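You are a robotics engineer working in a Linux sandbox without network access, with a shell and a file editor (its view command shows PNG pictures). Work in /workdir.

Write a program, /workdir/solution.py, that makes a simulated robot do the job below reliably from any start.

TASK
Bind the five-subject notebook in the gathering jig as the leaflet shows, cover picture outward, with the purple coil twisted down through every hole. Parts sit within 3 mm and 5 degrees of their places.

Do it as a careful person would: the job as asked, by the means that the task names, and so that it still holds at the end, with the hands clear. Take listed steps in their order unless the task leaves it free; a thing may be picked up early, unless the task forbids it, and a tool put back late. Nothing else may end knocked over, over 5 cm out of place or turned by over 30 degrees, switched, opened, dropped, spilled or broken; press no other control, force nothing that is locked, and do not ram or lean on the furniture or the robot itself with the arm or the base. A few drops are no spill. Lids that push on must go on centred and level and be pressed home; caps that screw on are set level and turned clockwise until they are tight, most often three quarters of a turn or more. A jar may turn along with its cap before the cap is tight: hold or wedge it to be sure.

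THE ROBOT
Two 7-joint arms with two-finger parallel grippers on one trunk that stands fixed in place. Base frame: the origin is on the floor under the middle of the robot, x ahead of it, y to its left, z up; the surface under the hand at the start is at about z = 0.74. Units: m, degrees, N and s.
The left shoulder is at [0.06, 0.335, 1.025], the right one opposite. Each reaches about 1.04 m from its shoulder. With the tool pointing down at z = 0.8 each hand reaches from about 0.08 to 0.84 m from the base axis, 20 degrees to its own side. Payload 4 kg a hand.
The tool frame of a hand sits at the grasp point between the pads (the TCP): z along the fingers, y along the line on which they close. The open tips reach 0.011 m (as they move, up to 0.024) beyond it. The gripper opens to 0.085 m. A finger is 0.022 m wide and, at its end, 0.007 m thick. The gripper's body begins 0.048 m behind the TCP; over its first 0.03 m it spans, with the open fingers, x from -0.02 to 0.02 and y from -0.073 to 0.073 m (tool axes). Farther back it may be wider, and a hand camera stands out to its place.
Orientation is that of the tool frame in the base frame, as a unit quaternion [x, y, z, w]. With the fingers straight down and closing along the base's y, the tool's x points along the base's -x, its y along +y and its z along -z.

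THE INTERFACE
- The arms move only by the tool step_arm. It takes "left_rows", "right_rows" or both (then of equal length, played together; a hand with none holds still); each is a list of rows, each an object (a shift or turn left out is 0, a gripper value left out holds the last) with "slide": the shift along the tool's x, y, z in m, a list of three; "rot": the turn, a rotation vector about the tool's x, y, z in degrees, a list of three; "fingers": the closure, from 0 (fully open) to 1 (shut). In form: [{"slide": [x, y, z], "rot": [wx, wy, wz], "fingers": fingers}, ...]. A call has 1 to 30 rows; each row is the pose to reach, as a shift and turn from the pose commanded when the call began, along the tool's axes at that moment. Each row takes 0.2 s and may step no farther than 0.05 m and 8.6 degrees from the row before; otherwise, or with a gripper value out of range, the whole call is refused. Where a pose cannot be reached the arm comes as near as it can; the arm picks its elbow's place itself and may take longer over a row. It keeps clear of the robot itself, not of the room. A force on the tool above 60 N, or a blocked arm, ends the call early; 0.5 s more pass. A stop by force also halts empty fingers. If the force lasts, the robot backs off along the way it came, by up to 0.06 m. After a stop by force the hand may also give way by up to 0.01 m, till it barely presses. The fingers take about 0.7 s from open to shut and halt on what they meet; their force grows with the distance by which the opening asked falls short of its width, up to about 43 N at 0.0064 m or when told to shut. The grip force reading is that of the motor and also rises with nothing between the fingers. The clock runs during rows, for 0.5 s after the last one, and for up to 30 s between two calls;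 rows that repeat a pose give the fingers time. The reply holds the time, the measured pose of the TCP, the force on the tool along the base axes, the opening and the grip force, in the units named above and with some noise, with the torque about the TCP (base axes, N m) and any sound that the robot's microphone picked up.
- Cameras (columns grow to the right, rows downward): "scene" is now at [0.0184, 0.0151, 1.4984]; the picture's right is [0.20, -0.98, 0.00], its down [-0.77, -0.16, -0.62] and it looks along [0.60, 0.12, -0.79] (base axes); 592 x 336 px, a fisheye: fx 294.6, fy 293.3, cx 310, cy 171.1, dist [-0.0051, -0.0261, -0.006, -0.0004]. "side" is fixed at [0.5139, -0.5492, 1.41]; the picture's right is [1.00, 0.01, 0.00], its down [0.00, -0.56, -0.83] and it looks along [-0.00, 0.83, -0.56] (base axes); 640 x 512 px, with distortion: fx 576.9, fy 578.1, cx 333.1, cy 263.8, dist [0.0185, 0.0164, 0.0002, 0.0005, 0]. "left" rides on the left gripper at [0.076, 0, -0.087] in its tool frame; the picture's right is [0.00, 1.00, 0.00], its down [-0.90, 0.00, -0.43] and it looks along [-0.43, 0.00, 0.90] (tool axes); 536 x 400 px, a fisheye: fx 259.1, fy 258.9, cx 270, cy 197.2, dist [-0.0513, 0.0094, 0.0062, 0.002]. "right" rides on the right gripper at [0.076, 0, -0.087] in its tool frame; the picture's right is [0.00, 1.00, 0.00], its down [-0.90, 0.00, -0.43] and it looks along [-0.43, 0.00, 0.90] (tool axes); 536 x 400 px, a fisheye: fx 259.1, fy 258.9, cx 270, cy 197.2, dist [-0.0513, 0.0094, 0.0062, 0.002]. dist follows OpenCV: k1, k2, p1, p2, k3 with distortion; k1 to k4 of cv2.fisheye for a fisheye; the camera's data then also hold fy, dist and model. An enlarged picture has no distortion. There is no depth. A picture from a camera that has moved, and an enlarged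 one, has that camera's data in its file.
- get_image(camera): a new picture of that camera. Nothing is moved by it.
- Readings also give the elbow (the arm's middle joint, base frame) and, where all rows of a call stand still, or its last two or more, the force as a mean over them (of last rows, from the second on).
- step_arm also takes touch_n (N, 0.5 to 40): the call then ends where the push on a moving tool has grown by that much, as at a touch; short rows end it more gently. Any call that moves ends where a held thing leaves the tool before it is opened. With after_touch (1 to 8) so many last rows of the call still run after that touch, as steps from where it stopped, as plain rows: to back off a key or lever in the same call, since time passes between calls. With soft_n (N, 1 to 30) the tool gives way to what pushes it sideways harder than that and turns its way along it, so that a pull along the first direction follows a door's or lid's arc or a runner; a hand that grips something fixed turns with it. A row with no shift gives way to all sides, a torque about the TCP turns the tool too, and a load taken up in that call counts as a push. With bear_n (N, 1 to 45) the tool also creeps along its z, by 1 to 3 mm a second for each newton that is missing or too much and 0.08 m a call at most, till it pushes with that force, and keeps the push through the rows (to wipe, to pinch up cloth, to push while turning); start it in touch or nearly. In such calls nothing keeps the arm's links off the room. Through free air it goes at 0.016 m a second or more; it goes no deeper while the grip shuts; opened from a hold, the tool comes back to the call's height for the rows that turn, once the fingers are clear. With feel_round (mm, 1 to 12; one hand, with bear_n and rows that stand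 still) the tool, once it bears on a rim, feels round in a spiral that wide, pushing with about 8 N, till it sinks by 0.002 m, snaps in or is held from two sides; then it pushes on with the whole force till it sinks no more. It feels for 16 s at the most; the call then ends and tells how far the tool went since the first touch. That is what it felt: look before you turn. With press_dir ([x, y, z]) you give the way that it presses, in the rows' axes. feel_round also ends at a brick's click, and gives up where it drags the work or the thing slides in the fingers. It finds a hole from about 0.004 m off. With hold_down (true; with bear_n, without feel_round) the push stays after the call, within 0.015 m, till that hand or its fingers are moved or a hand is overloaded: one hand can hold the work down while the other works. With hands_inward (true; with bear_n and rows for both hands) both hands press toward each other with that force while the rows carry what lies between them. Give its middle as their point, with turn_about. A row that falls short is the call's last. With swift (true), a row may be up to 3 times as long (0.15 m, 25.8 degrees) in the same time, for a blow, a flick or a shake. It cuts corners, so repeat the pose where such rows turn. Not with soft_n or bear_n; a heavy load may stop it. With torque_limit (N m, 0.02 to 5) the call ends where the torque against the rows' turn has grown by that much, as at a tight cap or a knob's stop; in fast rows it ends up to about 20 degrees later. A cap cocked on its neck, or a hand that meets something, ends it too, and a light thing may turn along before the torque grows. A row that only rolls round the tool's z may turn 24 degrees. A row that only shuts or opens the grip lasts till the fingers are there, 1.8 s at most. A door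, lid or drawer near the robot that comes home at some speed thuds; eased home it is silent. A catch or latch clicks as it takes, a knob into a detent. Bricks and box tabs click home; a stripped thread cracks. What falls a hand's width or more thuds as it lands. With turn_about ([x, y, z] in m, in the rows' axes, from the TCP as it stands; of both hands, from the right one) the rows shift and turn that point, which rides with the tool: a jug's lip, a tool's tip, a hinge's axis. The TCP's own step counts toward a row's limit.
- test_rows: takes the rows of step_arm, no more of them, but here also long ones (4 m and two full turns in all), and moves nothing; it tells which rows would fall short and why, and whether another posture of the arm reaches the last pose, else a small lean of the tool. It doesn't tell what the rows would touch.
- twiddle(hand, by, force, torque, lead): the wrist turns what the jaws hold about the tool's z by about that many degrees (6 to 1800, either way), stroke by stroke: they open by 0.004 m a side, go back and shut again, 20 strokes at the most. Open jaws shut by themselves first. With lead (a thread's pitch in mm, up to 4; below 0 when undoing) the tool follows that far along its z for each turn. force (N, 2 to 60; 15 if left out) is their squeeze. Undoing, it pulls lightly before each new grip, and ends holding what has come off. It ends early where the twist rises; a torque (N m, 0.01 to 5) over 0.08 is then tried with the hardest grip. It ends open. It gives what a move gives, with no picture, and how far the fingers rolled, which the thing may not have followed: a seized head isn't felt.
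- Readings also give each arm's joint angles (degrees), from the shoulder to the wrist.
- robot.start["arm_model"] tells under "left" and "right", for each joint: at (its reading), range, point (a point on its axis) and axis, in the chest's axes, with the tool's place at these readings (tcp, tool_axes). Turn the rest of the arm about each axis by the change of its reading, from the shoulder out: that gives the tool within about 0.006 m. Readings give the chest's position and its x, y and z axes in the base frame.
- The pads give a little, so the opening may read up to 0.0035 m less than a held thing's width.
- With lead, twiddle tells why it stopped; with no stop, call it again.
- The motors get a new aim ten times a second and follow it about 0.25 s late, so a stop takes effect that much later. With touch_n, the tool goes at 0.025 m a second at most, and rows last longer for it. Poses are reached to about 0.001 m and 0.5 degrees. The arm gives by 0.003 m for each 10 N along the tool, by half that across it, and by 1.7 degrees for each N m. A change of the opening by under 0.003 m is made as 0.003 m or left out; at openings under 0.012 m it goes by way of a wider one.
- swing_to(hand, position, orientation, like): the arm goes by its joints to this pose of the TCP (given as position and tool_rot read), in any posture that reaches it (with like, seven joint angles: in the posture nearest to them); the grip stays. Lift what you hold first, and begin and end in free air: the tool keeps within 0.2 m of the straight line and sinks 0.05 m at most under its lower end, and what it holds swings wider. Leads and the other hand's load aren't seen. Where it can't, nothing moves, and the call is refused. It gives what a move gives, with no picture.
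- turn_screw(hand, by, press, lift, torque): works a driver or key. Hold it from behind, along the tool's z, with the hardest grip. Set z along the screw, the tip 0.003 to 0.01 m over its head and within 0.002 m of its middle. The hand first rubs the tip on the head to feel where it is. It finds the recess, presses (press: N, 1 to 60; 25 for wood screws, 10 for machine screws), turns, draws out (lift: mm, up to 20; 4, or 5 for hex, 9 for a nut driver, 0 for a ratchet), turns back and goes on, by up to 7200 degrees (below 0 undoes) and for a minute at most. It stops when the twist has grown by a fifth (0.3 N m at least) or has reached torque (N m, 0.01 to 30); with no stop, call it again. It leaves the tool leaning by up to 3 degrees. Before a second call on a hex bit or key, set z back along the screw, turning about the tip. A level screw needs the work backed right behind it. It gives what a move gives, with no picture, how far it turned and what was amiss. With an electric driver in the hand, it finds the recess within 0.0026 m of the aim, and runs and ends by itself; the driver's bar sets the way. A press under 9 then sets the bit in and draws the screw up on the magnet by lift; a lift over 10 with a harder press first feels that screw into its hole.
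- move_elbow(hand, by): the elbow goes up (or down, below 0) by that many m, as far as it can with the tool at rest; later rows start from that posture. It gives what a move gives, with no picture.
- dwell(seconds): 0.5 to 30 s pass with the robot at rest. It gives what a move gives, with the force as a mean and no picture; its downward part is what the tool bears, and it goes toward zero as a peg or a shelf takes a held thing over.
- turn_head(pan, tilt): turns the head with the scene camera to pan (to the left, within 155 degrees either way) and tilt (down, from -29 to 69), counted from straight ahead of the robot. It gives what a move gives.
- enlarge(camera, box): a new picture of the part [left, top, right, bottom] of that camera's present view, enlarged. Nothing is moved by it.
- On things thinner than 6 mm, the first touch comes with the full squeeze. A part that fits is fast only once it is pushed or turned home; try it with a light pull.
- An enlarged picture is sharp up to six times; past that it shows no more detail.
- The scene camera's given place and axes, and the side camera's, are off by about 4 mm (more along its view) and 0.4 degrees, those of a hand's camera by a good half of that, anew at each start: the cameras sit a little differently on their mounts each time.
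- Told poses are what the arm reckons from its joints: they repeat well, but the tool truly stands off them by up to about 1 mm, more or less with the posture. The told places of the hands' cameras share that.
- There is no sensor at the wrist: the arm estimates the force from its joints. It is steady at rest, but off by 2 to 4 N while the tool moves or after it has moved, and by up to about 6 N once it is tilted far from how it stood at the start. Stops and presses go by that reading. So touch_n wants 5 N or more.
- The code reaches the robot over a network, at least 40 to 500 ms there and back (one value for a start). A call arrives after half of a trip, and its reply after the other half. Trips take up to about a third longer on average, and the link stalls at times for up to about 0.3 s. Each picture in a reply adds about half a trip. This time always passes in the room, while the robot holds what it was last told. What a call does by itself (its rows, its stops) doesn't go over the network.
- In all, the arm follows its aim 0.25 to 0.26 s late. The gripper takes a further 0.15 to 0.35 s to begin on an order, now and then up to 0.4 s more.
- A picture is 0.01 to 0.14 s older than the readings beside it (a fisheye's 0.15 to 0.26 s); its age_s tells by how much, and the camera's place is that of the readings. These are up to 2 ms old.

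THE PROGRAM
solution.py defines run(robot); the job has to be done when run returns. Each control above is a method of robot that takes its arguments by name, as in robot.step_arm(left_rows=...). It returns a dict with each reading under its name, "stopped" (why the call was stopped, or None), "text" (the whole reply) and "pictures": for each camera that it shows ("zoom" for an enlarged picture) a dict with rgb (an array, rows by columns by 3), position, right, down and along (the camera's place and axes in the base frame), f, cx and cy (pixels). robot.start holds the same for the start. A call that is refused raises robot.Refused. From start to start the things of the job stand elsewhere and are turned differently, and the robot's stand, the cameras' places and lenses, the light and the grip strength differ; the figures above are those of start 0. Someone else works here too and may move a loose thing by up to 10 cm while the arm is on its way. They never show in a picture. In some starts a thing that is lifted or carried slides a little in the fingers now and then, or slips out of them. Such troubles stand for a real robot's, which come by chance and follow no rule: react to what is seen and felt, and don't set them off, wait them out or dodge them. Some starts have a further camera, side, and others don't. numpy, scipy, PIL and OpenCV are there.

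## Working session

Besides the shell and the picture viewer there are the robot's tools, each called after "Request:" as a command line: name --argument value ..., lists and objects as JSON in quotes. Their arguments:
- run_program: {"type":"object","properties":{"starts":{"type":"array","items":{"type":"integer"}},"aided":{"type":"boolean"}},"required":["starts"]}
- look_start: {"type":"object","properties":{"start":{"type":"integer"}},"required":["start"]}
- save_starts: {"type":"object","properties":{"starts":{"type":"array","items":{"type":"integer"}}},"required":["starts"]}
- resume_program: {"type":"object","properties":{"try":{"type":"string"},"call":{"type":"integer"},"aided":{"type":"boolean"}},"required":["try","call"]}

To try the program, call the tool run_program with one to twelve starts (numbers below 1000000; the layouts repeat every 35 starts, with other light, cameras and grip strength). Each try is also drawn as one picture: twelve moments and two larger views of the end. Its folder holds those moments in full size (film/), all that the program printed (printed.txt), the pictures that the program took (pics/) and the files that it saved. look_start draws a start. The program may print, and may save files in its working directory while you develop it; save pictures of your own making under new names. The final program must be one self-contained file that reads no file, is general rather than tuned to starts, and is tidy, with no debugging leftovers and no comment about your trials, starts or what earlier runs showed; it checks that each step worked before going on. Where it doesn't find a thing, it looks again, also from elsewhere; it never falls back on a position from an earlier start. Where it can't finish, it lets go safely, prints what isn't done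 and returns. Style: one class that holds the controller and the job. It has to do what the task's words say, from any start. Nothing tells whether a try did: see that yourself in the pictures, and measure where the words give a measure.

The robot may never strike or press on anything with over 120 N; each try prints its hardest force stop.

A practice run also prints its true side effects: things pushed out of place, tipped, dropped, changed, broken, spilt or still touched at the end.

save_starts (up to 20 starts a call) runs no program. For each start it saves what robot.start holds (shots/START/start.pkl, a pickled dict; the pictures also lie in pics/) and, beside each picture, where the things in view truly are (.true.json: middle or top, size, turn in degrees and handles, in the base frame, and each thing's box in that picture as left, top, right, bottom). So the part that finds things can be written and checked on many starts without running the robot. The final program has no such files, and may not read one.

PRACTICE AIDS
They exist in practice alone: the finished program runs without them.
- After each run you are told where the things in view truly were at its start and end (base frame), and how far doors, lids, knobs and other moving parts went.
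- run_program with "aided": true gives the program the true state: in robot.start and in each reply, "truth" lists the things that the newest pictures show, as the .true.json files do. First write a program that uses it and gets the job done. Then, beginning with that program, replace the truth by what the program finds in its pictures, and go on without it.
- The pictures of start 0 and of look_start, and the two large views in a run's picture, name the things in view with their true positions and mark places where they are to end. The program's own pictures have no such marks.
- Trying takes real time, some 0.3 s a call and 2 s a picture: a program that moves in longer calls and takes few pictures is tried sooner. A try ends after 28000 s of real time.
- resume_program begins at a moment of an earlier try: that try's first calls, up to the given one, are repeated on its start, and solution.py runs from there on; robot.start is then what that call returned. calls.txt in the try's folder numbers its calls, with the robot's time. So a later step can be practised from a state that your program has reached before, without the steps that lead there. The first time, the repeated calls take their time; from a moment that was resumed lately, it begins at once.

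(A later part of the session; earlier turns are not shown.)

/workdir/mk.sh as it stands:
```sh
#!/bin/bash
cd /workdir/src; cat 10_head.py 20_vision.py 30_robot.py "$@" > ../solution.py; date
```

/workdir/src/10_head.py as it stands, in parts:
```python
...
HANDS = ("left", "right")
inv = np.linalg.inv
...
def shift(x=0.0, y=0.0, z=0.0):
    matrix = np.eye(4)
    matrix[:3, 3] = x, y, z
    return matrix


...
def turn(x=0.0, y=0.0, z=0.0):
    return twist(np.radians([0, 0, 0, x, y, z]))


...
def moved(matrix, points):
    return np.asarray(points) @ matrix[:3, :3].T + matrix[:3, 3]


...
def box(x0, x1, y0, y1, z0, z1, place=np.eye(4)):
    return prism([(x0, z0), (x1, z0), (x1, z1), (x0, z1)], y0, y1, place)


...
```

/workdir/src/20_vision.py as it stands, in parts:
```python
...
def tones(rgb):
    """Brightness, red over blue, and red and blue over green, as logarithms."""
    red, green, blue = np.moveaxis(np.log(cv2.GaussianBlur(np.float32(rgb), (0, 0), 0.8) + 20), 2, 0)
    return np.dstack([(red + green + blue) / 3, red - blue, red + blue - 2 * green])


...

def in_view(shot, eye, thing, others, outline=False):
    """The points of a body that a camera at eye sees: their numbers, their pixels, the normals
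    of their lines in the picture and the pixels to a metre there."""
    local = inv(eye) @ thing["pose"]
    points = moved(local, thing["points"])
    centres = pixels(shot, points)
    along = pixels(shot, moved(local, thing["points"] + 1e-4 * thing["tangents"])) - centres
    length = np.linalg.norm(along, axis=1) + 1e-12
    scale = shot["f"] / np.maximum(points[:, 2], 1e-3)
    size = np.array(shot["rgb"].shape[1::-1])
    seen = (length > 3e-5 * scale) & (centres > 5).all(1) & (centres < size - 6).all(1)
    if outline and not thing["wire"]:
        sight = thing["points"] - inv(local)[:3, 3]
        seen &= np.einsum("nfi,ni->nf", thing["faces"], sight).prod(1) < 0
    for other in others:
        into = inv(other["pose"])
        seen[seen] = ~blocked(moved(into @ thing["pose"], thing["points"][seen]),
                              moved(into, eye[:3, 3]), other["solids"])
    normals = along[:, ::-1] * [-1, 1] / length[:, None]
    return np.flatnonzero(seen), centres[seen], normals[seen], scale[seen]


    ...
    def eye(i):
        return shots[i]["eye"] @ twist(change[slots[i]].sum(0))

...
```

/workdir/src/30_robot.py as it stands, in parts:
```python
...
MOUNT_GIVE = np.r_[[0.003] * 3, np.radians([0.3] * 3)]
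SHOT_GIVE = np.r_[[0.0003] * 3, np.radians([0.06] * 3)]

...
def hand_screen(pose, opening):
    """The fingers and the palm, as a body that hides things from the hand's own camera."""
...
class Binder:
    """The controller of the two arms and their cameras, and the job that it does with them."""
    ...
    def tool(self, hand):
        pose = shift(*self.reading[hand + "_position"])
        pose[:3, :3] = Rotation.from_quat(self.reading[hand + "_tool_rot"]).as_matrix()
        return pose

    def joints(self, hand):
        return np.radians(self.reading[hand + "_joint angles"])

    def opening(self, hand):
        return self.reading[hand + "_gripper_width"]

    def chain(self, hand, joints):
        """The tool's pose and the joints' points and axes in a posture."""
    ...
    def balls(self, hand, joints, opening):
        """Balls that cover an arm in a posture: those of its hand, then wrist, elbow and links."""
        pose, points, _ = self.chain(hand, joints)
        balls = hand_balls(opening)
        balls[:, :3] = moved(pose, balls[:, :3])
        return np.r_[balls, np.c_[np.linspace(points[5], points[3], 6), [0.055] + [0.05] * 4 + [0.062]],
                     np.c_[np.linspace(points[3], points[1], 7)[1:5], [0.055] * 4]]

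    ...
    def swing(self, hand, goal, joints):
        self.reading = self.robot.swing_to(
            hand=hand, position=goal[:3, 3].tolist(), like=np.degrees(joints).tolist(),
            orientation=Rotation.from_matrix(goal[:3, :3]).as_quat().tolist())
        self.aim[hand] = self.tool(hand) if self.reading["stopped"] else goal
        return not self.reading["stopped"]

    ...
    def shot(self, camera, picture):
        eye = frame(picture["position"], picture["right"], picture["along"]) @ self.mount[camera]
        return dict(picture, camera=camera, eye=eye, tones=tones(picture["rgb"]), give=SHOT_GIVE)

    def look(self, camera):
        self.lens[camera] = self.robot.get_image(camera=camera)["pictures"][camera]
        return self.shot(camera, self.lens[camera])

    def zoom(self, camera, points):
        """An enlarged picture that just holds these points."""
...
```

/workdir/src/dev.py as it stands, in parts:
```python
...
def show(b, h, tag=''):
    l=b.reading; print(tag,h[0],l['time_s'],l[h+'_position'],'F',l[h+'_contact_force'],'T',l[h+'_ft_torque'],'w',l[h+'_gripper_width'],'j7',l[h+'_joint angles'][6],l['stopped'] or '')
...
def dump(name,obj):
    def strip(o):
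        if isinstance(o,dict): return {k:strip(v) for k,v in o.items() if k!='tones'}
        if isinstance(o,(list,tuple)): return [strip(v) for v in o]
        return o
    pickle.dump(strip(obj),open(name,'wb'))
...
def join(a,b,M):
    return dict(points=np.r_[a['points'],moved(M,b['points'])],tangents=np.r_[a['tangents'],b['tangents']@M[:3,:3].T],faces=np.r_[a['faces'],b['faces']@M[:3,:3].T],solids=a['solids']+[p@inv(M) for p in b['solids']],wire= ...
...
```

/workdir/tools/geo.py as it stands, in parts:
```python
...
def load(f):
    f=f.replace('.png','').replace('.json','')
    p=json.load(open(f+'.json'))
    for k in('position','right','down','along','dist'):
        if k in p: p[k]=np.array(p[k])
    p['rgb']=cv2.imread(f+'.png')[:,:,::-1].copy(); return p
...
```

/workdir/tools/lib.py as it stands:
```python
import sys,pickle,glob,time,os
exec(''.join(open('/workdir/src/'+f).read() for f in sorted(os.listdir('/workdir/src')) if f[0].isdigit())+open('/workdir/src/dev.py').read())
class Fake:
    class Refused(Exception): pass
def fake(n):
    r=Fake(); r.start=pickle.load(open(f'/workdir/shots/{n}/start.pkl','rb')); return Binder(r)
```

```bash
cd /workdir; cat src/x4.py src/x5.py src/x6.py src/x7.py src/x8.py src/x9.py src/x10.py src/x11.py; cat tools/g4.py; cat tools/mont.py; ls shots/6 shots/6/pics; cat shots/6/pics/*scene*.true.json | head -60
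```

```text
def track(a): return shift(z=TOP_HOLE+(a+90)/360*PITCH)@turn(z=a)
def tr(r): print('   T',' '.join('(%d %d %d|%d %d)'%(u['centre'][0]*1000+.5-550,u['centre'][1]*1000+.5-189,u['centre'][2]*1000+.5-843,u['yaw']+90,u['tilt']) for u in r['truth'] if u['size'][1] in(.148,.171)))
def run(robot):
    b=b6(robot); h='left'
    d=undump('/workdir/runs/009_start6/d.pkl'); H,off=d['H'],d['off']
    S=b.jig@POCKET@SPINE; ims=[]
    def goal(a,up=0): return S@shift(*off)@shift(z=up)@track(a)@inv(H)
    a=-110; b.aim[h]=goal(a)
    for n in(-125,-135,-145,-155,-165,-180,-195,-210):
        b.follow(h,[goal(x) for x in np.linspace(a,n,int((a-n)/4)+2)[1:]]+[goal(n)]); a=n; show(b,h,str(a)); 
        ims.append(b.zoom('right',moved(S,box(-.015,.015,-.015,.015,.135,.15)))['rgb']); tr(robot.get_image(camera='scene'))
    cv2.imwrite('o.png',np.concatenate([np.concatenate(ims[k*4:k*4+4],1) for k in(0,1)],0)[:,:,::-1])
def run(robot):
    b=b6(robot); h='left'
    d=undump('/workdir/runs/009_start6/d.pkl'); H,off=d['H'],d['off']
    S=b.jig@POCKET@SPINE; ims=[]; SR=shift(.5575,.1925,.7398)@POCKET@SPINE
    def goal(a,up=0): return S@shift(*off)@shift(z=up)@track(a)@inv(H)
    a=-46; b.aim[h]=goal(a)
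    dl=np.radians(30); R=frame((0,0,0),(0,0,1),(0,np.cos(dl),-np.sin(dl)))
    PIN=SR@shift(0,-.06,.146)@R; HOLD=SR@shift(0,-.004,.178)@R
    def pic(): ims.append(b.zoom('scene',moved(S,box(-.02,.02,-.03,.02,.08,.2)))['rgb']); tr(robot.get_image(camera='scene'))
    b.move('right',SR@shift(0,-.09,.19)@R,opening=.042); b.move('right',PIN,step=.015); b.grip('right',.0135); show(b,'right','pinch'); pic()
    def turnto(g,a0,a1): b.follow(h,[g(x) for x in np.linspace(a0,a1,int(abs(a0-a1)/7)+2)[1:]]+[g(a1)]); show(b,h,str(a1))
    for n in(-140,-260,-380): turnto(goal,a,n); a=n; pic()
    tool0=S@shift(0,0,0)@track(-40)@inv(d['H']); Rel=inv(S@turn(z=-40))@tool0; Rel[:3,3]=0
    for k in range(4):
        if k<3:
            b.grip('right',.042); b.move('right',HOLD,step=.015); b.grip('right',.027); show(b,'right','hold')
        b.grip(h,.038)
        if k==3: pic()
        top=TOP_HOLE+(a+90)/360*PITCH+COIL_LENGTH
        def g(x): return S@shift(z=top-.012+x/360*PITCH)@turn(z=-40+x)@Rel
        b.follow(h,[g(x)@shift(z=x/360*PITCH) for x in np.linspace(-340,0,44)]+[g(0)]); b.grip(h,.027); show(b,h,'regrip')
        if k<3:
            b.grip('right',.042); b.move('right',PIN,step=.015); b.grip('right',.0135)
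        pic()
        turnto(g,0,-170); pic(); turnto(g,-170,-340); a-=340; print('a',a,(a+180)%360-180); pic()
    sheet_of(ims,'o.png',6); dump('d.pkl',dict(a=a,Rel=Rel,aim=b.aim))
def run(robot):
    b=b6(robot); h='left'
    S=b.jig@POCKET@SPINE; ims=[]; SR=shift(.5575,.1925,.7398)@POCKET@SPINE
    dl=np.radians(30); R=frame((0,0,0),(0,0,1),(0,np.cos(dl),-np.sin(dl)))
    PIN=SR@shift(0,-.06,.146)@R; HOLD=SR@shift(0,-.004,.178)@R
    def pic(): ims.append(b.zoom('side',moved(S,box(-.02,.02,-.03,.02,.08,.3)))['rgb'] if 0 else b.zoom('scene',moved(S,box(-.02,.02,-.03,.02,.08,.25)))['rgb']);ims.append(b.zoom('right',moved(S,box(-.02,.02,-.03,.02,.12,.18)))['rgb']); tr(robot.get_image(camera='scene'))
    b.aim['right']=PIN; pic()
    b.grip('right',.042); pic(); b.move('right',HOLD,step=.015); pic(); b.grip('right',.027); show(b,'right','hold'); pic()
    b.grip(h,.038); pic()
    sheet_of([*ims[::2],*ims[1::2]],'o.png',5)
def run(robot):
    b=b6(robot); h='left'
    d=undump('/workdir/runs/011_start6/d.pkl'); Rel=d['Rel']
    S=b.jig@POCKET@SPINE; ims=[]; SR=shift(.5575,.1925,.7398)@POCKET@SPINE
    def R(dl): dl=np.radians(dl); return frame((0,0,0),(0,0,1),(0,np.cos(dl),-np.sin(dl)))
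    PIN=SR@shift(0,-.06,.146)@R(30); HOLD=SR@turn(z=-27)@shift(0,-.004,.178)@R(5); MID=SR@shift(0,-.05,.19)@R(25); MID2=SR@turn(z=-27)@shift(0,-.04,.185)@R(8)
    b.aim['right']=PIN; a=-720
    def pic(): ims.append(b.zoom('right',moved(S,box(-.02,.02,-.03,.02,.10,.19)))['rgb']); tr(robot.get_image(camera='scene'))
    def turnto(g,a0,a1): b.follow(h,[g(x) for x in np.linspace(a0,a1,int(abs(a0-a1)/7)+2)[1:]]+[g(a1)]); show(b,h,str(a1))
    for k in range(4):
        if k<1:
            b.grip('right',.042); b.move('right',MID,MID2,HOLD,step=.015); b.grip('right',.027); show(b,'right','hold')
        b.grip(h,.045)
        pic()
        top=TOP_HOLE+(a+90)/360*PITCH+COIL_LENGTH
        def g(x): return S@shift(z=top-.012+x/360*PITCH)@turn(z=-40+x)@Rel
        def gb(x,up): return S@shift(z=top-.012+up)@turn(z=-40+x)@Rel
        if k>=1: b.move(h,gb(-340,.02),opening=.06)
        b.follow(h,[gb(x,.02*(k>=1)) for x in np.linspace(-340,0,20)]); b.move(h,g(0)); tr(robot.get_image(camera='scene')); b.grip(h,.027); show(b,h,'regrip')
        if k<1:
            b.grip('right',.042); b.move('right',MID2,MID,PIN,step=.015); b.grip('right',.0135)
        pic()
        turnto(g,0,-340); a-=340; print('a',a,(a+180)%360-180); pic()
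    sheet_of(ims,'o.png',6); dump('d.pkl',dict(a=a,Rel=Rel,aim=b.aim))
def run(robot):
    b=Binder(robot); h='right'; b.mount['scene']=twist(np.r_[np.array([4.5,-2.25,3.1])/1000,np.radians([.06,.04,-.3])])
    M=frame((.33,.35,1.12),(0,-1,0),(0,0,-1)); b.swing('left',M,b.postures('left',M)[0])
    s=b.look('scene'); E=s['eye']; P=np.array([.43,.06,1.08]); v=P-E[:3,3]; v/=np.linalg.norm(v)
    out=[]
    for roll in(0,90):
        z=np.array([0,1.,0]); z-=v*(z@v)
        M=frame(P+z*.09,np.cross(v,z),z)@turn(z=roll)
        qs=b.postures(h,M); print(np.degrees(qs)); b.swing(h,M,qs[1] if len(qs)>1 else qs[0])
        for w in(0,.03,.05,.085):
            b.grip(h,w); s=b.zoom('scene',moved(b.tool(h),box(-.03,.03,-.03,.03,-.21,.03))); out.append(dict(s,tool=b.tool(h),w=b.opening(h)))
    dump('hand.pkl',out)
def run(robot):
    b=b6(robot); h='left'
    d=undump('/workdir/runs/009_start6/d.pkl'); H0,off=d['H'],d['off']; print(off)
    S=b.jig@POCKET@SPINE; ims=[]; SR=shift(.5575,.1925,.7398)@POCKET@SPINE
    a=-46; b.aim[h]=S@shift(*off)@track(a)@inv(H0); H=H0@shift(-.0005,.0001,0)
    B=np.r_[-.0004,.0003,.0013,np.radians([-.1,-.3,0])]
    def W(a): return twist(B*np.clip((-130-a)/70,0,1))
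    def R(dl): dl=np.radians(dl); return frame((0,0,0),(0,0,1),(0,np.cos(dl),-np.sin(dl)))
    HOLD=SR@twist(B)@turn(z=-27)@shift(0,-.004,.178)@R(5)
    def pic(): dev_measure(b,S,S@W(a)@track(a)); tr(robot.get_image(camera='scene'))
    def goal(a): return S@W(a)@track(a)@inv(H)
    def turnto(a0,a1): b.follow(h,[goal(x) for x in np.linspace(a0,a1,int(abs(a0-a1)/7)+2)[1:]]+[goal(a1)]); print(a1,(a1+180)%360-180,b.reading['left_contact_force'])
    b.move('right',SR@shift(0,-.09,.2)@R(25),HOLD@shift(z=-.04),opening=.045); b.move('right',HOLD,step=.015)
    for n in(-130,-240,-350): turnto(a,n); a=n; pic()
    Rel=inv(S@track(-50))@(S@track(-50)@inv(H)); g0=track(-50)@Rel; 
    for k in range(8):
        b.grip('right',.027); b.grip(h,.038)
        G=shift(z=track(a)[2,3]-track(-50)[2,3])@g0; G[:2,3]=(turn(z=-50)@np.diag([0,1,1,1])@inv(H))[:2,3]
        H=inv(inv(track(a))@G)
        b.follow(h,[S@W(a)@turn(z=x)@G for x in np.linspace(-300,0,44)]+[goal(a)]); b.grip(h,.027); b.grip('right',.034)
        for n in(a-150,a-300): turnto(a,n); a=n; pic()
    dump('d.pkl',dict(a=a,H=H,aim=b.aim))
def run(robot):
    b=b6(robot); h='left'
    d=undump('/workdir/runs/009_start6/d.pkl'); H0,off=d['H'],d['off']
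    S=b.jig@POCKET@SPINE; SR=shift(.5575,.1925,.7398)@POCKET@SPINE
    a=-46; b.aim[h]=S@shift(*off)@track(a)@inv(H0); H=H0@shift(-.0005,.0001,0)
    show(b,'right'); print(b.reading['right_joint angles'])
    HOLD=SR@grasp(.172,-125,82,-1,.008); PRE=shift(0,-.03,.06)@HOLD@shift(z=-.12)
    b.move('right',shift(-.03,-.10,.08)@b.aim['right'],opening=.045)
    qs=[q for q in b.postures('right',PRE) if b.play('right',q,[HOLD])]; print([np.degrees(q).round() for q in qs])
    q=min(qs,key=lambda q:abs(q[6])+.3*abs(q[2]))
    blocks=[block(b.jig@POCKET,-STACK,0,-WIDTH/2,WIDTH/2,0,HEIGHT),block(b.jig,-1,1,-1,1,-1,0.06)]
    print([round(room_left(b.balls('right',p,.045),blocks,b.balls('left',b.joints('left'),.03)),3) for p in np.linspace(b.joints('right'),q,15)])
    b.swing('right',PRE,q); show(b,'right')
    s=[b.look('right')]
    b.move('right',HOLD@shift(z=-.04)); b.move('right',HOLD,step=.015); show(b,'right'); print(b.reading['right_joint angles'])
    s+=[b.look('right'),b.zoom('right',moved(SR,box(-.02,.02,-.03,.02,.06,.17))),b.look('scene')]
    tr(robot.get_image(camera='scene'))
    dump('d.pkl',dict(a=a,H=H,aim=b.aim,s=s))
COVER=sheet_shape(.0018); REST=sheet_shape(STACK-.0025); COVER_AT=inv(SPINE)@shift(-STACK+.0018)
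class T:
  def __init__(s,robot):
    s.b=b6(robot); s.robot=robot; s.SL=s.b.jig@POCKET@SPINE; s.SR=shift(.5575,.1925,.7398)@POCKET@SPINE; s.dev=np.eye(4); s.ims=[]
  def gauge(s,tag='',ref=False):
    b=s.b; sh=b.look('right'); sh['give']=SHOT_GIVE*.1
    cover=body(COVER,s.SR@COVER_AT,(2,2,2,1,1,1)); coil=body(COIL,s.SR@s.dev@track(s.a),(3,3,3,2,2,.05))
    scr=[body(REST,s.SR@inv(SPINE)),body(JIG,s.SR@inv(POCKET@SPINE))]
    fit([sh],[cover,coil],[3,2,1.2,.8,.6],screens=scr)
    if ref: s.SR=cover['pose']@inv(COVER_AT)
    s.dev=inv(s.SR)@coil['pose']@inv(track(s.a))
    zt=track(s.a)[2,3]; M=shift(z=(zt+TOP_HOLE)/2); K=shift(0,HOLE_Y,TOP_HOLE)
    tt=np.arange(-1.5,2,.01); w=wire_strength([sh],coil['pose'],tt,scr+[cover]); c=np.cumsum(np.nan_to_num(.1-w)); best=tt[c>=c.max()-1e-6]
    print(tag,s.a,'coil',mm(inv(M)@s.dev@M)[:5],'%.2f'%coil['support'],'cover',mm(inv(s.SR@COVER_AT@K)@cover['pose']@K),'%.2f'%cover['support'],'tip %d..%d'%(best[0]*360,best[-1]*360),b.reading['left_contact_force'])
    s.ims.append(sh['rgb'][:330,130:460]); s.sh=sh
  def sweep(s,by,bias):
    b=s.b; H=inv(b.aim['left'])@s.SL@s.dev@track(s.a); e=untwist(inv(bias)@s.dev); n=int(abs(by)/6)+1
    b.follow('left',[s.SL@bias@twist(e*max(0,1-(i+1)/3))@track(s.a-by*min(1,(i+1)/n))@inv(H) for i in range(n+1)])
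    s.a-=by; s.dev=bias
  def top(s): return track(s.a)[2,3]+COIL_LENGTH
  def back(s,az0,az1,beta,z):
    b=s.b; b.follow('left',[s.SL@grasp(z,x,beta) for x in np.r_[np.linspace(az0,az1,int(abs(az0-az1)/8)+2),az1]])
def run(robot):
    t=T(robot); b=t.b; d=undump('/workdir/runs/018_start6/d.pkl'); b.aim=d['aim']; t.a=-46
    t.gauge('ref',True); print(mm(inv(t.SL)@t.SR))
    b.move('right',t.SR@grasp(.172,-125,82,-1,.008),opening=.036); t.gauge('centred')
    b.grip('right',.027); t.gauge('both'); b.grip('left',.05); t.gauge('right')
    b.move('left',b.aim['left']@shift(z=-.06))
    G=t.SL@grasp(t.top()-.028,-130,30); PRE=G@shift(z=-.07)
    q=[q for q in b.postures('left',PRE) if b.play('left',q,[G,t.SL@grasp(.28,-190,30),t.SL@grasp(.28,-250,30)])][0]; print(np.degrees(q).round())
    b.swing('left',PRE,q); b.move('left',G,opening=.045)
    for k in range(12):
        b.grip('left',.027); b.grip('right',.036); t.gauge('start')
        B=shift(0,.0003,.0008*np.clip((-100-t.a)/100,0,1)+.0003)
        for _ in range(2): t.sweep(60,B); t.gauge('  seg')
        tr(robot.get_image(camera='scene'))
        b.grip('right',.027); b.grip('left',.042); t.back(-250,-130,30,t.top()-.028)
    sheet_of(t.ims[3::3],'o.png',4); dump('d.pkl',dict(a=t.a,aim=b.aim,SR=t.SR,dev=t.dev))
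exec(open('/workdir/tools/lib.py').read()); b=fake(6)
b.mount['right']=twist(np.r_[np.array([-.74,1.6,-1.29])/1000,np.radians([-.05,.12,.22])])
d=undump('runs/022_start6/d.pkl'); seen=d['seen']; f=sorted(glob.glob('runs/022_start6/pics/*right.png'))
L=[l.split() for l in open('runs/022_start6/printed.txt') if ' az ' in l]
a=-1486;az=-130;ims=[];COVER_PLACE=shift(.0018-STACK); pocket=seen@inv(SPINE); out=[]
for i,(fn,l) in enumerate(zip(f,L)):
    z=int(l[2]); 
    if z<az and not(z==-240): a-=az-z
    az=z
    if i<31: continue
    sh=dict(load_shot(b,fn),give=SHOT_GIVE/10)
    screens=[body(sheet_shape(STACK-.0025),pocket),body(JIG,pocket@inv(POCKET)),hand_screen(sh['eye']@inv(HAND_CAMERA),0)]
    cover=body(SHEETS['cover'],pocket@COVER_PLACE,(1,2,1,.5,.5,.5)); coil=body(COIL,seen@track(a),(2,2,2,1.5,1.5,.05))
    fit([sh],[cover,coil],(3,3,2,1.2,.8,.6),screens)
    turns=np.arange(-2,2,.01); w=wire_strength([sh],coil['pose'],turns,screens+[cover]); out.append((a,w))
    sc=np.cumsum(np.nan_to_num(.1-w)); corner=(0,HOLE_Y,TOP_HOLE); drag=moved(inv(pocket)@cover['pose'],corner)-moved(COVER_PLACE,corner)
    M=shift(z=(max(0,track(a)[2,3])+TOP_HOLE)/2)
    if i%6==1 or i>143: print(i,a,az,mm(inv(M)@inv(seen)@coil['pose']@inv(track(a))@M)[:5].round(1),'%.2f'%coil['support'],(drag*1000).round(1),'%.2f'%cover['support'],'best %d deficit %.2f'%(360*turns[sc.argmax()],sc.max()-sc[200]))
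    if i in(62,149): ims.append(overlay([sh],[cover,coil],screens=screens,scale=2.6)[:800,400:1000])
cv2.imwrite('v/a.png',np.concatenate(ims+[cv2.resize(np.uint8(np.dstack([np.where(np.isnan(W:=np.array([w for a,w in out])),c,np.clip(W*600+40,0,255)) for c in(120,0,0)])),(500,800),interpolation=0)],1))
import sys, cv2, numpy as np
def mont(files, cols, out, scale=1.0, labels=None):
    ims=[cv2.imread(f) if isinstance(f,str) else f for f in files]
    ims=[cv2.resize(i,None,fx=scale,fy=scale,interpolation=cv2.INTER_CUBIC if scale>1 else cv2.INTER_AREA) for i in ims]
    h=max(i.shape[0] for i in ims); w=max(i.shape[1] for i in ims)
    rows=(len(ims)+cols-1)//cols
    M=np.zeros((rows*h,cols*w,3),np.uint8)
    for k,i in enumerate(ims):
        r,c=divmod(k,cols); M[r*h:r*h+i.shape[0],c*w:c*w+i.shape[1]]=i
        lab=labels[k] if labels else (files[k][-28:] if isinstance(files[k],str) else '')
        cv2.putText(M,lab,(c*w+3,r*h+14),0,0.45,(0,255,255),1)
    cv2.imwrite(out,M)
if __name__=='__main__':
    mont(sys.argv[4:],int(sys.argv[2]),sys.argv[1],float(sys.argv[3]))
shots/6:
pics
start.pkl

shots/6/pics:
000_left.json
000_left.png
000_left.true.json
000_right.json
000_right.png
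000_right.true.json
000_scene.json
000_scene.png
000_scene.true.json
000_side.json
000_side.png
000_side.true.json
{"time_s": 0.0, "things": [{"name": "back board", "centre": [0.565, -0.041, 0.829], "size": [0.105, 0.148, 0.002], "yaw": -82.0, "tilt": 80, "foot_top_z": [0.756, 0.902], "box": [331, 226, 371, 263]}, {"name": "punched section", "centre": [0.619, 0.389, 0.829], "size": [0.105, 0.148, 0.002], "yaw": -81.0, "tilt": 80, "foot_top_z": [0.756, 0.902], "box": [198, 198, 235, 232]}, {"name": "punched section", "centre": [0.688, -0.024, 0.829], "size": [0.105, 0.148, 0.002], "yaw": -82.0, "tilt": 80, "foot_top_z": [0.756, 0.902], "box": [329, 196, 364, 232]}, {"name": "punched section", "centre": [0.497, 0.369, 0.829], "size": [0.105, 0.148, 0.002], "yaw": -81.0, "tilt": 80, "foot_top_z": [0.756, 0.902], "box": [189, 226, 231, 263]}, {"name": "punched section", "centre": [0.504, -0.05, 0.829], "size": [0.105, 0.148, 0.002], "yaw": -82.0, "tilt": 80, "foot_top_z": [0.756, 0.902], "box": [332, 244, 374, 279]}, {"name": "punched section", "centre": [0.627, -0.032, 0.829], "size": [0.105, 0.148, 0.002], "yaw": -82.0, "tilt": 80, "foot_top_z": [0.756, 0.902], "box": [330, 211, 361, 246]}, {"name": "front cover", "centre": [0.559, 0.379, 0.829], "size": [0.105, 0.148, 0.002], "yaw": -81.0, "tilt": 80, "foot_top_z": [0.756, 0.902], "box": [194, 212, 233, 247]}, {"name": "short binding coil", "centre": [0.422, 0.357, 0.837], "size": [0.03, 0.171, 0.03], "yaw": -81.0, "tilt": 92, "foot_top_z": [0.751, 0.923], "box": [191, 245, 217, 285]}, {"name": "collating rack", "centre": [0.518, 0.372, 0.78], "size": [0.12, 0.25, 0.08], "yaw": -81.0, "tilt": 0, "foot_top_z": [0.74, 0.82], "box": [187, 221, 244, 293]}, {"name": "sample board", "centre": [0.463, -0.178, 0.755], "size": [0.052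, 0.125, 0.002], "yaw": -90.0, "tilt": 0, "foot_top_z": [0.754, 0.756], "box": [380, 272, 404, 312]}, {"name": "collating rack", "centre": [0.586, -0.038, 0.77], "size": [0.12, 0.25, 0.06], "yaw": -82.0, "tilt": 0, "foot_top_z": [0.74, 0.8], "box": [325, 221, 372, 292]}, {"name": "sample board", "centre": [0.463, -0.26, 0.755], "size": [0.052, 0.125, 0.002], "yaw": -90.0, "tilt": 0, "foot_top_z": [0.754, 0.756], "box": [405, 272, 432, 313]}, {"name": "sample board", "centre": [0.619, -0.178, 0.755], "size": [0.052, 0.125, 0.002], "yaw": -91.0, "tilt": 0, "foot_top_z": [0.754, 0.756], "box": [381, 234, 399, 268]}, {"name": "drying rack", "centre": [0.541, -0.26, 0.747], "size": [0.24, 0.25, 0.014], "yaw": -90.0, "tilt": 0, "foot_top_z": [0.74, 0.754], "box": [372, 235, 463, 317]}, {"name": "sample board", "centre": [0.619, -0.26, 0.755], "size": [0.052, 0.125, 0.002], "yaw": -89.0, "tilt": 0, "foot_top_z": [0.754, 0.756], "box": [402, 235, 425, 269]}, {"name": "sample board", "centre": [0.463, -0.342, 0.755], "size": [0.052, 0.125, 0.002], "yaw": -91.0, "tilt": 0, "foot_top_z": [0.754, 0.756], "box": [428, 272, 458, 314]}]}
```

View /workdir/start0/pics/000_side.png

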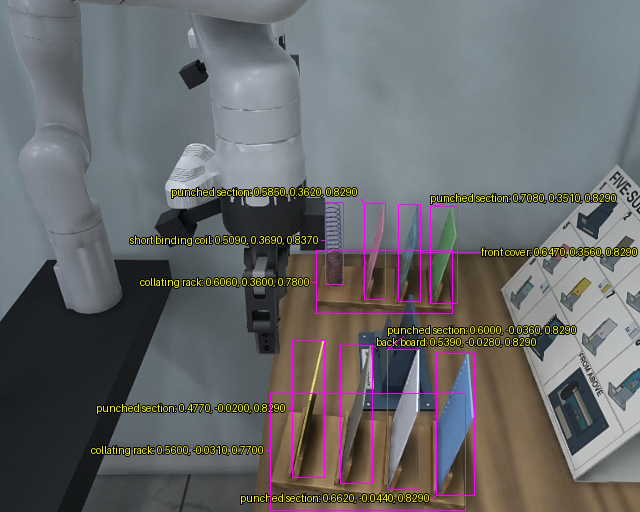

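View /workdir/start0/pics/000_scene.png

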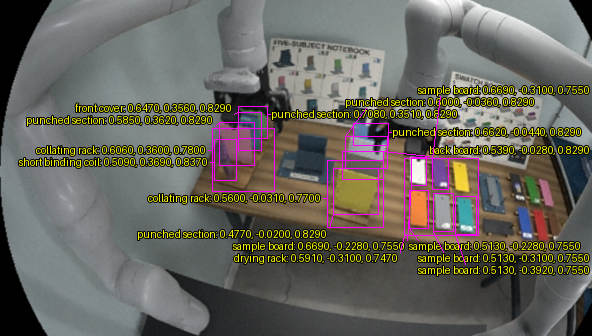

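```bash
cd /workdir; cat > tools/h1.py <<'EOF'
exec(open('/workdir/tools/lib.py').read())
import json
J=np.load('tools/jigs.npy')
def things(n):
    out={}
    for f in glob.glob(f'/workdir/shots/{n}/pics/*.true.json'):
        for t in json.load(open(f))['things']: out[(t['name'],tuple(t['centre']))]=t
    return list(out.values())
def shaded(points,eye,balls):
    rays=points-eye; L=np.linalg.norm(rays,axis=1,keepdims=True); c=balls[:,:3]-eye; d=(rays/L)@c.T; a=d.clip(0,L)
    return ((c*c).sum(1)-2*a*d+a*a<balls[:,3]**2).any(1)
P={}
for n in range(20):
    T=things(n); R=sorted([t for t in T if t['name']=='collating rack'],key=lambda t:-t['centre'][1]); s=''
    pts=[]
    for r in R:
        M=shift(*r['centre'][:2],.74)@turn(z=r['yaw']+90)
        loc=sorted([(moved(inv(M),t['centre']).round(3).tolist(),t['name'][:2]) for t in T if t['size'][1] in(.148,.171) and abs(moved(inv(M),t['centre'])[1])<.05])
        s+=' | %.3f %.3f %d '%(*(M[:2,3]-J[n][:2]),r['yaw']+90)+''.join(l[1][0] for l in loc)+' y%.3f'%max(abs(l[0][1]) for l in loc)
        pts.append(moved(M,[(x,y,z) for x in(-.1,0,.1) for y in(-.05,0,.05) for z in(.03,.16)]))
    P[n]=np.concatenate(pts); b=fake(n); print(n,J[n][:2].round(3),s,np.round(b.reading['chest position'],3))
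    if n==0: print(loc)
for q in([0,-5,0,128,0,57,-90],[0,-20,0,135,0,65,-90],[0,-30,0,135,0,75,-90],[0,-15,0,125,0,70,90],[-10,-20,0,130,0,70,0],[10,-20,0,130,0,70,0],[0,-25,0,130,0,75,0]):
    f=[]
    for n in range(20):
        b=fake(n); B=np.r_[b.balls('left',np.radians(q),.03),b.balls('right',np.radians(q),.03)]
        f.append(int(shaded(P[n],np.array([.018,.015,1.498]),B).sum()))
    print(q,b.chain('left',np.radians(q))[0][:3,[3,0,2]].T.round(2).tolist(),b.chain('left',np.radians(q))[1][3].round(2),f)
EOF
python3 tools/h1.py; python3 -c "
import json,glob
f=sorted(glob.glob('/workdir/runs/008_start6/pics/*zoom*.json'))[:3]
for x in f: print(json.load(open(x)))
import cv2; print(cv2.imread(f[0][:-5]+'.png').shape)"
```

```text
0 [0.606 0.139]  | -0.000 0.221 -5 spfp y0.001 | -0.046 -0.170 -8 pbpp y0.001 [ 0.    -0.     1.025]
[([-0.084, -0.001, 0.089], 'pu'), ([-0.021, 0.0, 0.089], 'ba'), ([0.04, 0.001, 0.089], 'pu'), ([0.103, 0.001, 0.089], 'pu')]
1 [0.657 0.189]  | -0.040 -0.184 -16 pbpp y0.000 [0.    0.    1.025]
2 [0.66  0.147]  | -0.049 0.216 -6 spfp y0.001 | 0.021 -0.232 -15 pbpp y0.001 [-0.    -0.     1.025]
3 [0.606 0.19 ]  | -0.021 0.197 -5 spfp y0.001 | 0.022 -0.212 0 pbpp y0.001 [-0.    -0.     1.025]
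4 [0.61  0.145]  | 0.008 0.201 -17 spfp y0.001 | 0.043 -0.251 -3 pbpp y0.000 [-0.     0.     1.025]
5 [0.613 0.244]  | -0.001 0.216 8 spfp y0.001 [-0.     0.     1.025]
6 [0.56  0.192]  | -0.042 0.180 9 spfp y0.001 | 0.026 -0.230 8 pbpp y0.000 [-0.    -0.     1.025]
7 [0.556 0.138]  | 0.034 0.184 -12 spfp y0.001 | -0.052 -0.174 1 pbpp y0.001 [ 0.    -0.     1.025]
8 [0.608 0.143]  | 0.037 0.178 9 spfp y0.001 | -0.035 -0.178 3 pbpp y0.001 [-0.     0.     1.025]
9 [0.558 0.249]  | 0.008 0.217 -15 spfp y0.001 | 0.034 -0.235 9 pbpp y0.001 [ 0.    -0.     1.025]
10 [0.606 0.141]  | 0.030 0.196 -10 spfp y0.001 | -0.030 -0.203 8 pbpp y0.001 [-0.     0.     1.025]
11 [0.656 0.192]  | -0.018 -0.202 27 pbpp y0.001 [ 0.    -0.     1.025]
12 [0.658 0.141]  | 0.003 0.205 -15 spfp y0.001 | -0.039 -0.221 -16 pbpp y0.000 [ 0.    -0.     1.025]
13 [0.557 0.244]  | 0.026 0.206 7 spfp y0.001 | 0.027 -0.183 21 pbpp y0.000 [ 0.    -0.     1.025]
14 [0.558 0.192]  | -0.006 0.222 22 spfp y0.001 | 0.042 -0.230 -12 pbpp y0.000 [-0.     0.     1.025]
15 [0.559 0.194]  | 0.009 0.188 15 spfp y0.001 | 0.026 -0.218 19 pbpp y0.001 [-0.    -0.     1.025]
16 [0.558 0.242]  | 0.031 0.204 12 spfp y0.001 | -0.003 -0.248 3 pbpp y0.001 [ 0.    -0.     1.025]
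{'position': [0.5485, 0.2622, 1.1931], 'right': [0.2314, 0.9722, -0.0378], 'down': [0.9389, -0.2129, 0.2707], 'along': [0.2551, -0.0982, -0.9619], 'f': 731.9, 'cx': 288.2, 'cy': 265.0, 'age_s': 0.177}
{'position': [0.5786, 0.0108, 1.0236], 'right': [1.0, -0.0012, -0.0029], 'down': [-0.0032, -0.339, -0.9408], 'along': [0.0001, 0.9408, -0.339], 'f': 597.7, 'cx': 249.6, 'cy': 244.2, 'age_s': 0.233}
{'position': [0.3871, 0.1109, 1.0243], 'right': [0.576, -0.8174, -0.0011], 'down': [-0.2825, -0.1978, -0.9386], 'along': [0.7671, 0.541, -0.3449], 'f': 605.0, 'cx': 206.0, 'cy': 251.4, 'age_s': 0.215}
(536, 536, 3)Traceback (most recent call last):
  File "/workdir/tools/h1.py", line 21, in <module>
    P[n]=np.concatenate(pts); b=fake(n); print(n,J[n][:2].round(3),s,np.round(b.reading['chest position'],3))
         ~~~~~~~~~~~~~~^^^^^
ValueError: need at least one array to concatenate
```

```bash
cd /workdir; cat > tools/h1.py <<'EOF'
exec(open('/workdir/tools/lib.py').read())
def shaded(points,eye,balls):
    rays=points-eye; L=np.linalg.norm(rays,axis=1,keepdims=True); c=balls[:,:3]-eye; d=(rays/L)@c.T; a=d.clip(0,L)
    return ((c*c).sum(1)-2*a*d+a*a<balls[:,3]**2).any(1)
P=np.array([(x,y,z) for x in np.linspace(.39,.8,6) for y in np.linspace(-.18,.53,24) for z in(.76,.92)])
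b=fake(6)
for n in range(0,20,3): print(n,fake(n).lens['scene']['position'],fake(n).reading['head pan, tilt'],fake(n).lens['scene']['rgb'].shape,fake(n).arms['left']['points'][1],np.round(fake(n).reading['chest axes'][0],3))
for q in([0,-5,0,128,0,57,-90],[0,-20,0,135,0,65,-90],[0,-30,0,135,0,75,-90],[0,-15,0,125,0,70,90],[-10,-20,0,130,0,70,0],[10,-20,0,130,0,70,0],[0,-25,0,130,0,75,0],[0,-30,0,130,0,80,0],[0,-35,0,135,0,80,180]):
    B=np.r_[b.balls('left',np.radians(q),.03),b.balls('right',np.radians(q),.03)]
    f=P[shaded(P,np.array([.018,.015,1.498]),B)]
    print(q,b.chain('left',np.radians(q))[0][:3,[3,0,2]].T.round(2).tolist(),b.chain('left',np.radians(q))[1][3].round(2),len(f),f[np.argsort(f[:,1])[:2]].round(2).tolist())
EOF
python3 tools/h1.py
```

```text
0 [0.0184 0.0151 1.4984] [11.5, 51.9] (336, 592, 3) [0.0597 0.3353 1.0248] [ 1. -0.  0.]
3 [ 0.0222 -0.0107  1.5027] [-7.8, 48.8] (336, 592, 3) [0.0581 0.335  1.0246] [ 1. -0.  0.]
6 [0.0304 0.0114 1.5181] [7.6, 38.2] (336, 592, 3) [0.0589 0.3352 1.0248] [ 1. -0.  0.]
9 [0.023  0.0464 1.5255] [30.4, 32.8] (336, 592, 3) [0.0578 0.3348 1.0248] [ 1. -0.  0.]
12 [0.0299 0.0346 1.5355] [21.9, 27.1] (336, 592, 3) [0.0598 0.3353 1.0247] [1. 0. 0.]
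15 [0.0239 0.0248 1.5106] [17.2, 43.1] (336, 592, 3) [0.056  0.3335 1.0249] [ 1. -0.  0.]
18 [0.0193 0.0177 1.5003] [13.2, 50.5] (336, 592, 3) [0.0579 0.3349 1.0249] [ 1. -0.  0.]
[0, -5, 0, 128, 0, 57, -90] [[0.29, 0.33, 0.96], [0.0, 1.0, 0.0], [-0.0, 0.0, -1.0]] [0.02 0.34 1.44] 20 [[0.39, 0.34, 0.92], [0.39, 0.38, 0.92]]
[0, -20, 0, 135, 0, 65, -90] [[0.2, 0.33, 0.98], [0.0, 1.0, 0.0], [-0.0, 0.0, -1.0]] [-0.08  0.34  1.42] 3 [[0.39, 0.5, 0.76], [0.39, 0.53, 0.76]]
[0, -30, 0, 135, 0, 75, -90] [[0.15, 0.33, 1.0], [0.0, 1.0, 0.0], [-0.0, 0.0, -1.0]] [-0.15  0.34  1.39] 0 []
[0, -15, 0, 125, 0, 70, 90] [[0.25, 0.33, 1.01], [-0.0, -1.0, -0.0], [-0.0, 0.0, -1.0]] [-0.05  0.34  1.43] 17 [[0.39, 0.38, 0.92], [0.39, 0.44, 0.92]]
[-10, -20, 0, 130, 0, 70, 0] [[0.21, 0.35, 1.0], [0.98, 0.17, -0.0], [-0.0, 0.0, -1.0]] [-0.08  0.31  1.42] 4 [[0.39, 0.5, 0.92], [0.39, 0.53, 0.76]]
[10, -20, 0, 130, 0, 70, 0] [[0.21, 0.3, 1.0], [0.98, -0.17, -0.0], [-0.0, 0.0, -1.0]] [-0.08  0.36  1.42] 14 [[0.39, 0.41, 0.92], [0.39, 0.44, 0.92]]
[0, -25, 0, 130, 0, 75, 0] [[0.19, 0.33, 1.02], [1.0, -0.0, -0.0], [-0.0, 0.0, -1.0]] [-0.12  0.34  1.41] 4 [[0.39, 0.47, 0.92], [0.39, 0.5, 0.92]]
[0, -30, 0, 130, 0, 80, 0] [[0.16, 0.33, 1.02], [1.0, -0.0, -0.0], [-0.0, 0.0, -1.0]] [-0.15  0.34  1.39] 2 [[0.39, 0.5, 0.92], [0.39, 0.53, 0.92]]
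[0, -35, 0, 135, 0, 80, 180] [[0.13, 0.33, 1.01], [-1.0, 0.0, 0.0], [-0.0, 0.0, -1.0]] [-0.18  0.34  1.37] 0 []
```

```bash
cd /workdir; python3 - <<'EOF'
import re
p='src/20_vision.py'; s=open(p).read()
s=s.replace('''def in_view(shot, eye, thing, others, outline=False):''','''def shaded(points, eye, balls):
    """Which points have one of the balls between them and the eye."""
    lengths = np.linalg.norm(points - eye, axis=1, keepdims=True)
    centres = balls[:, :3] - eye
    abreast = (points - eye) / lengths @ centres.T
    nearest = abreast.clip(0, lengths)
    return ((centres ** 2).sum(1) + nearest * (nearest - 2 * abreast) < balls[:, 3] ** 2).any(1)


def in_view(shot, eye, thing, others, outline=False):''')
s=s.replace('''    for other in others:
        into = inv(other["pose"])''','''    seen &= ~shaded(moved(thing["pose"], thing["points"]), eye[:3, 3], shot["arms"])
    for other in list(others) + shot["screens"]:
        into = inv(other["pose"])''')
open(p,'w').write(s)
p='src/30_robot.py'; s=open(p).read()
s=s.replace('''        return dict(picture, camera=camera, eye=eye, tones=tones(picture["rgb"]), give=SHOT_GIVE)
''','''        arms = [self.balls(hand, self.joints(hand), self.opening(hand))
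                for hand in HANDS if hand != camera]
        screens = [hand_screen(self.tool(hand), self.opening(hand))
                   for hand in HANDS if hand == camera]
        return dict(picture, camera=camera, eye=eye, tones=tones(picture["rgb"]), give=SHOT_GIVE,
                    arms=np.concatenate(arms), screens=screens)
''')
s=s.replace('''SHOT_GIVE = np.r_''','''PARKED = np.radians([0, -22, 0, 129, 0, 73, 0])
SHOT_GIVE = np.r_''')
open(p,'w').write(s)
EOF
cat > src/y1.py <<'EOF'
def run(robot):
    b=Binder(robot)
    for h in HANDS:
        b.swing(h,b.chain(h,PARKED)[0],PARKED); show(b,h); print(b.reading[h+'_joint angles'])
    b.reading=robot.turn_head(pan=17,tilt=50); print(b.reading['text'][-300:], list(b.reading.get('pictures',{})))
    s=[b.look('scene')]
    s.append(b.zoom('scene',box(.4,.8,-.15,.52,.74,.9)))
    s.append(b.zoom('scene',box(.8,1.0,.0,.42,.74,1.0)))
    dump('d.pkl',s)
EOF
./mk.sh dev.py y1.py
```

```text
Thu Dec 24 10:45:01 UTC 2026
```

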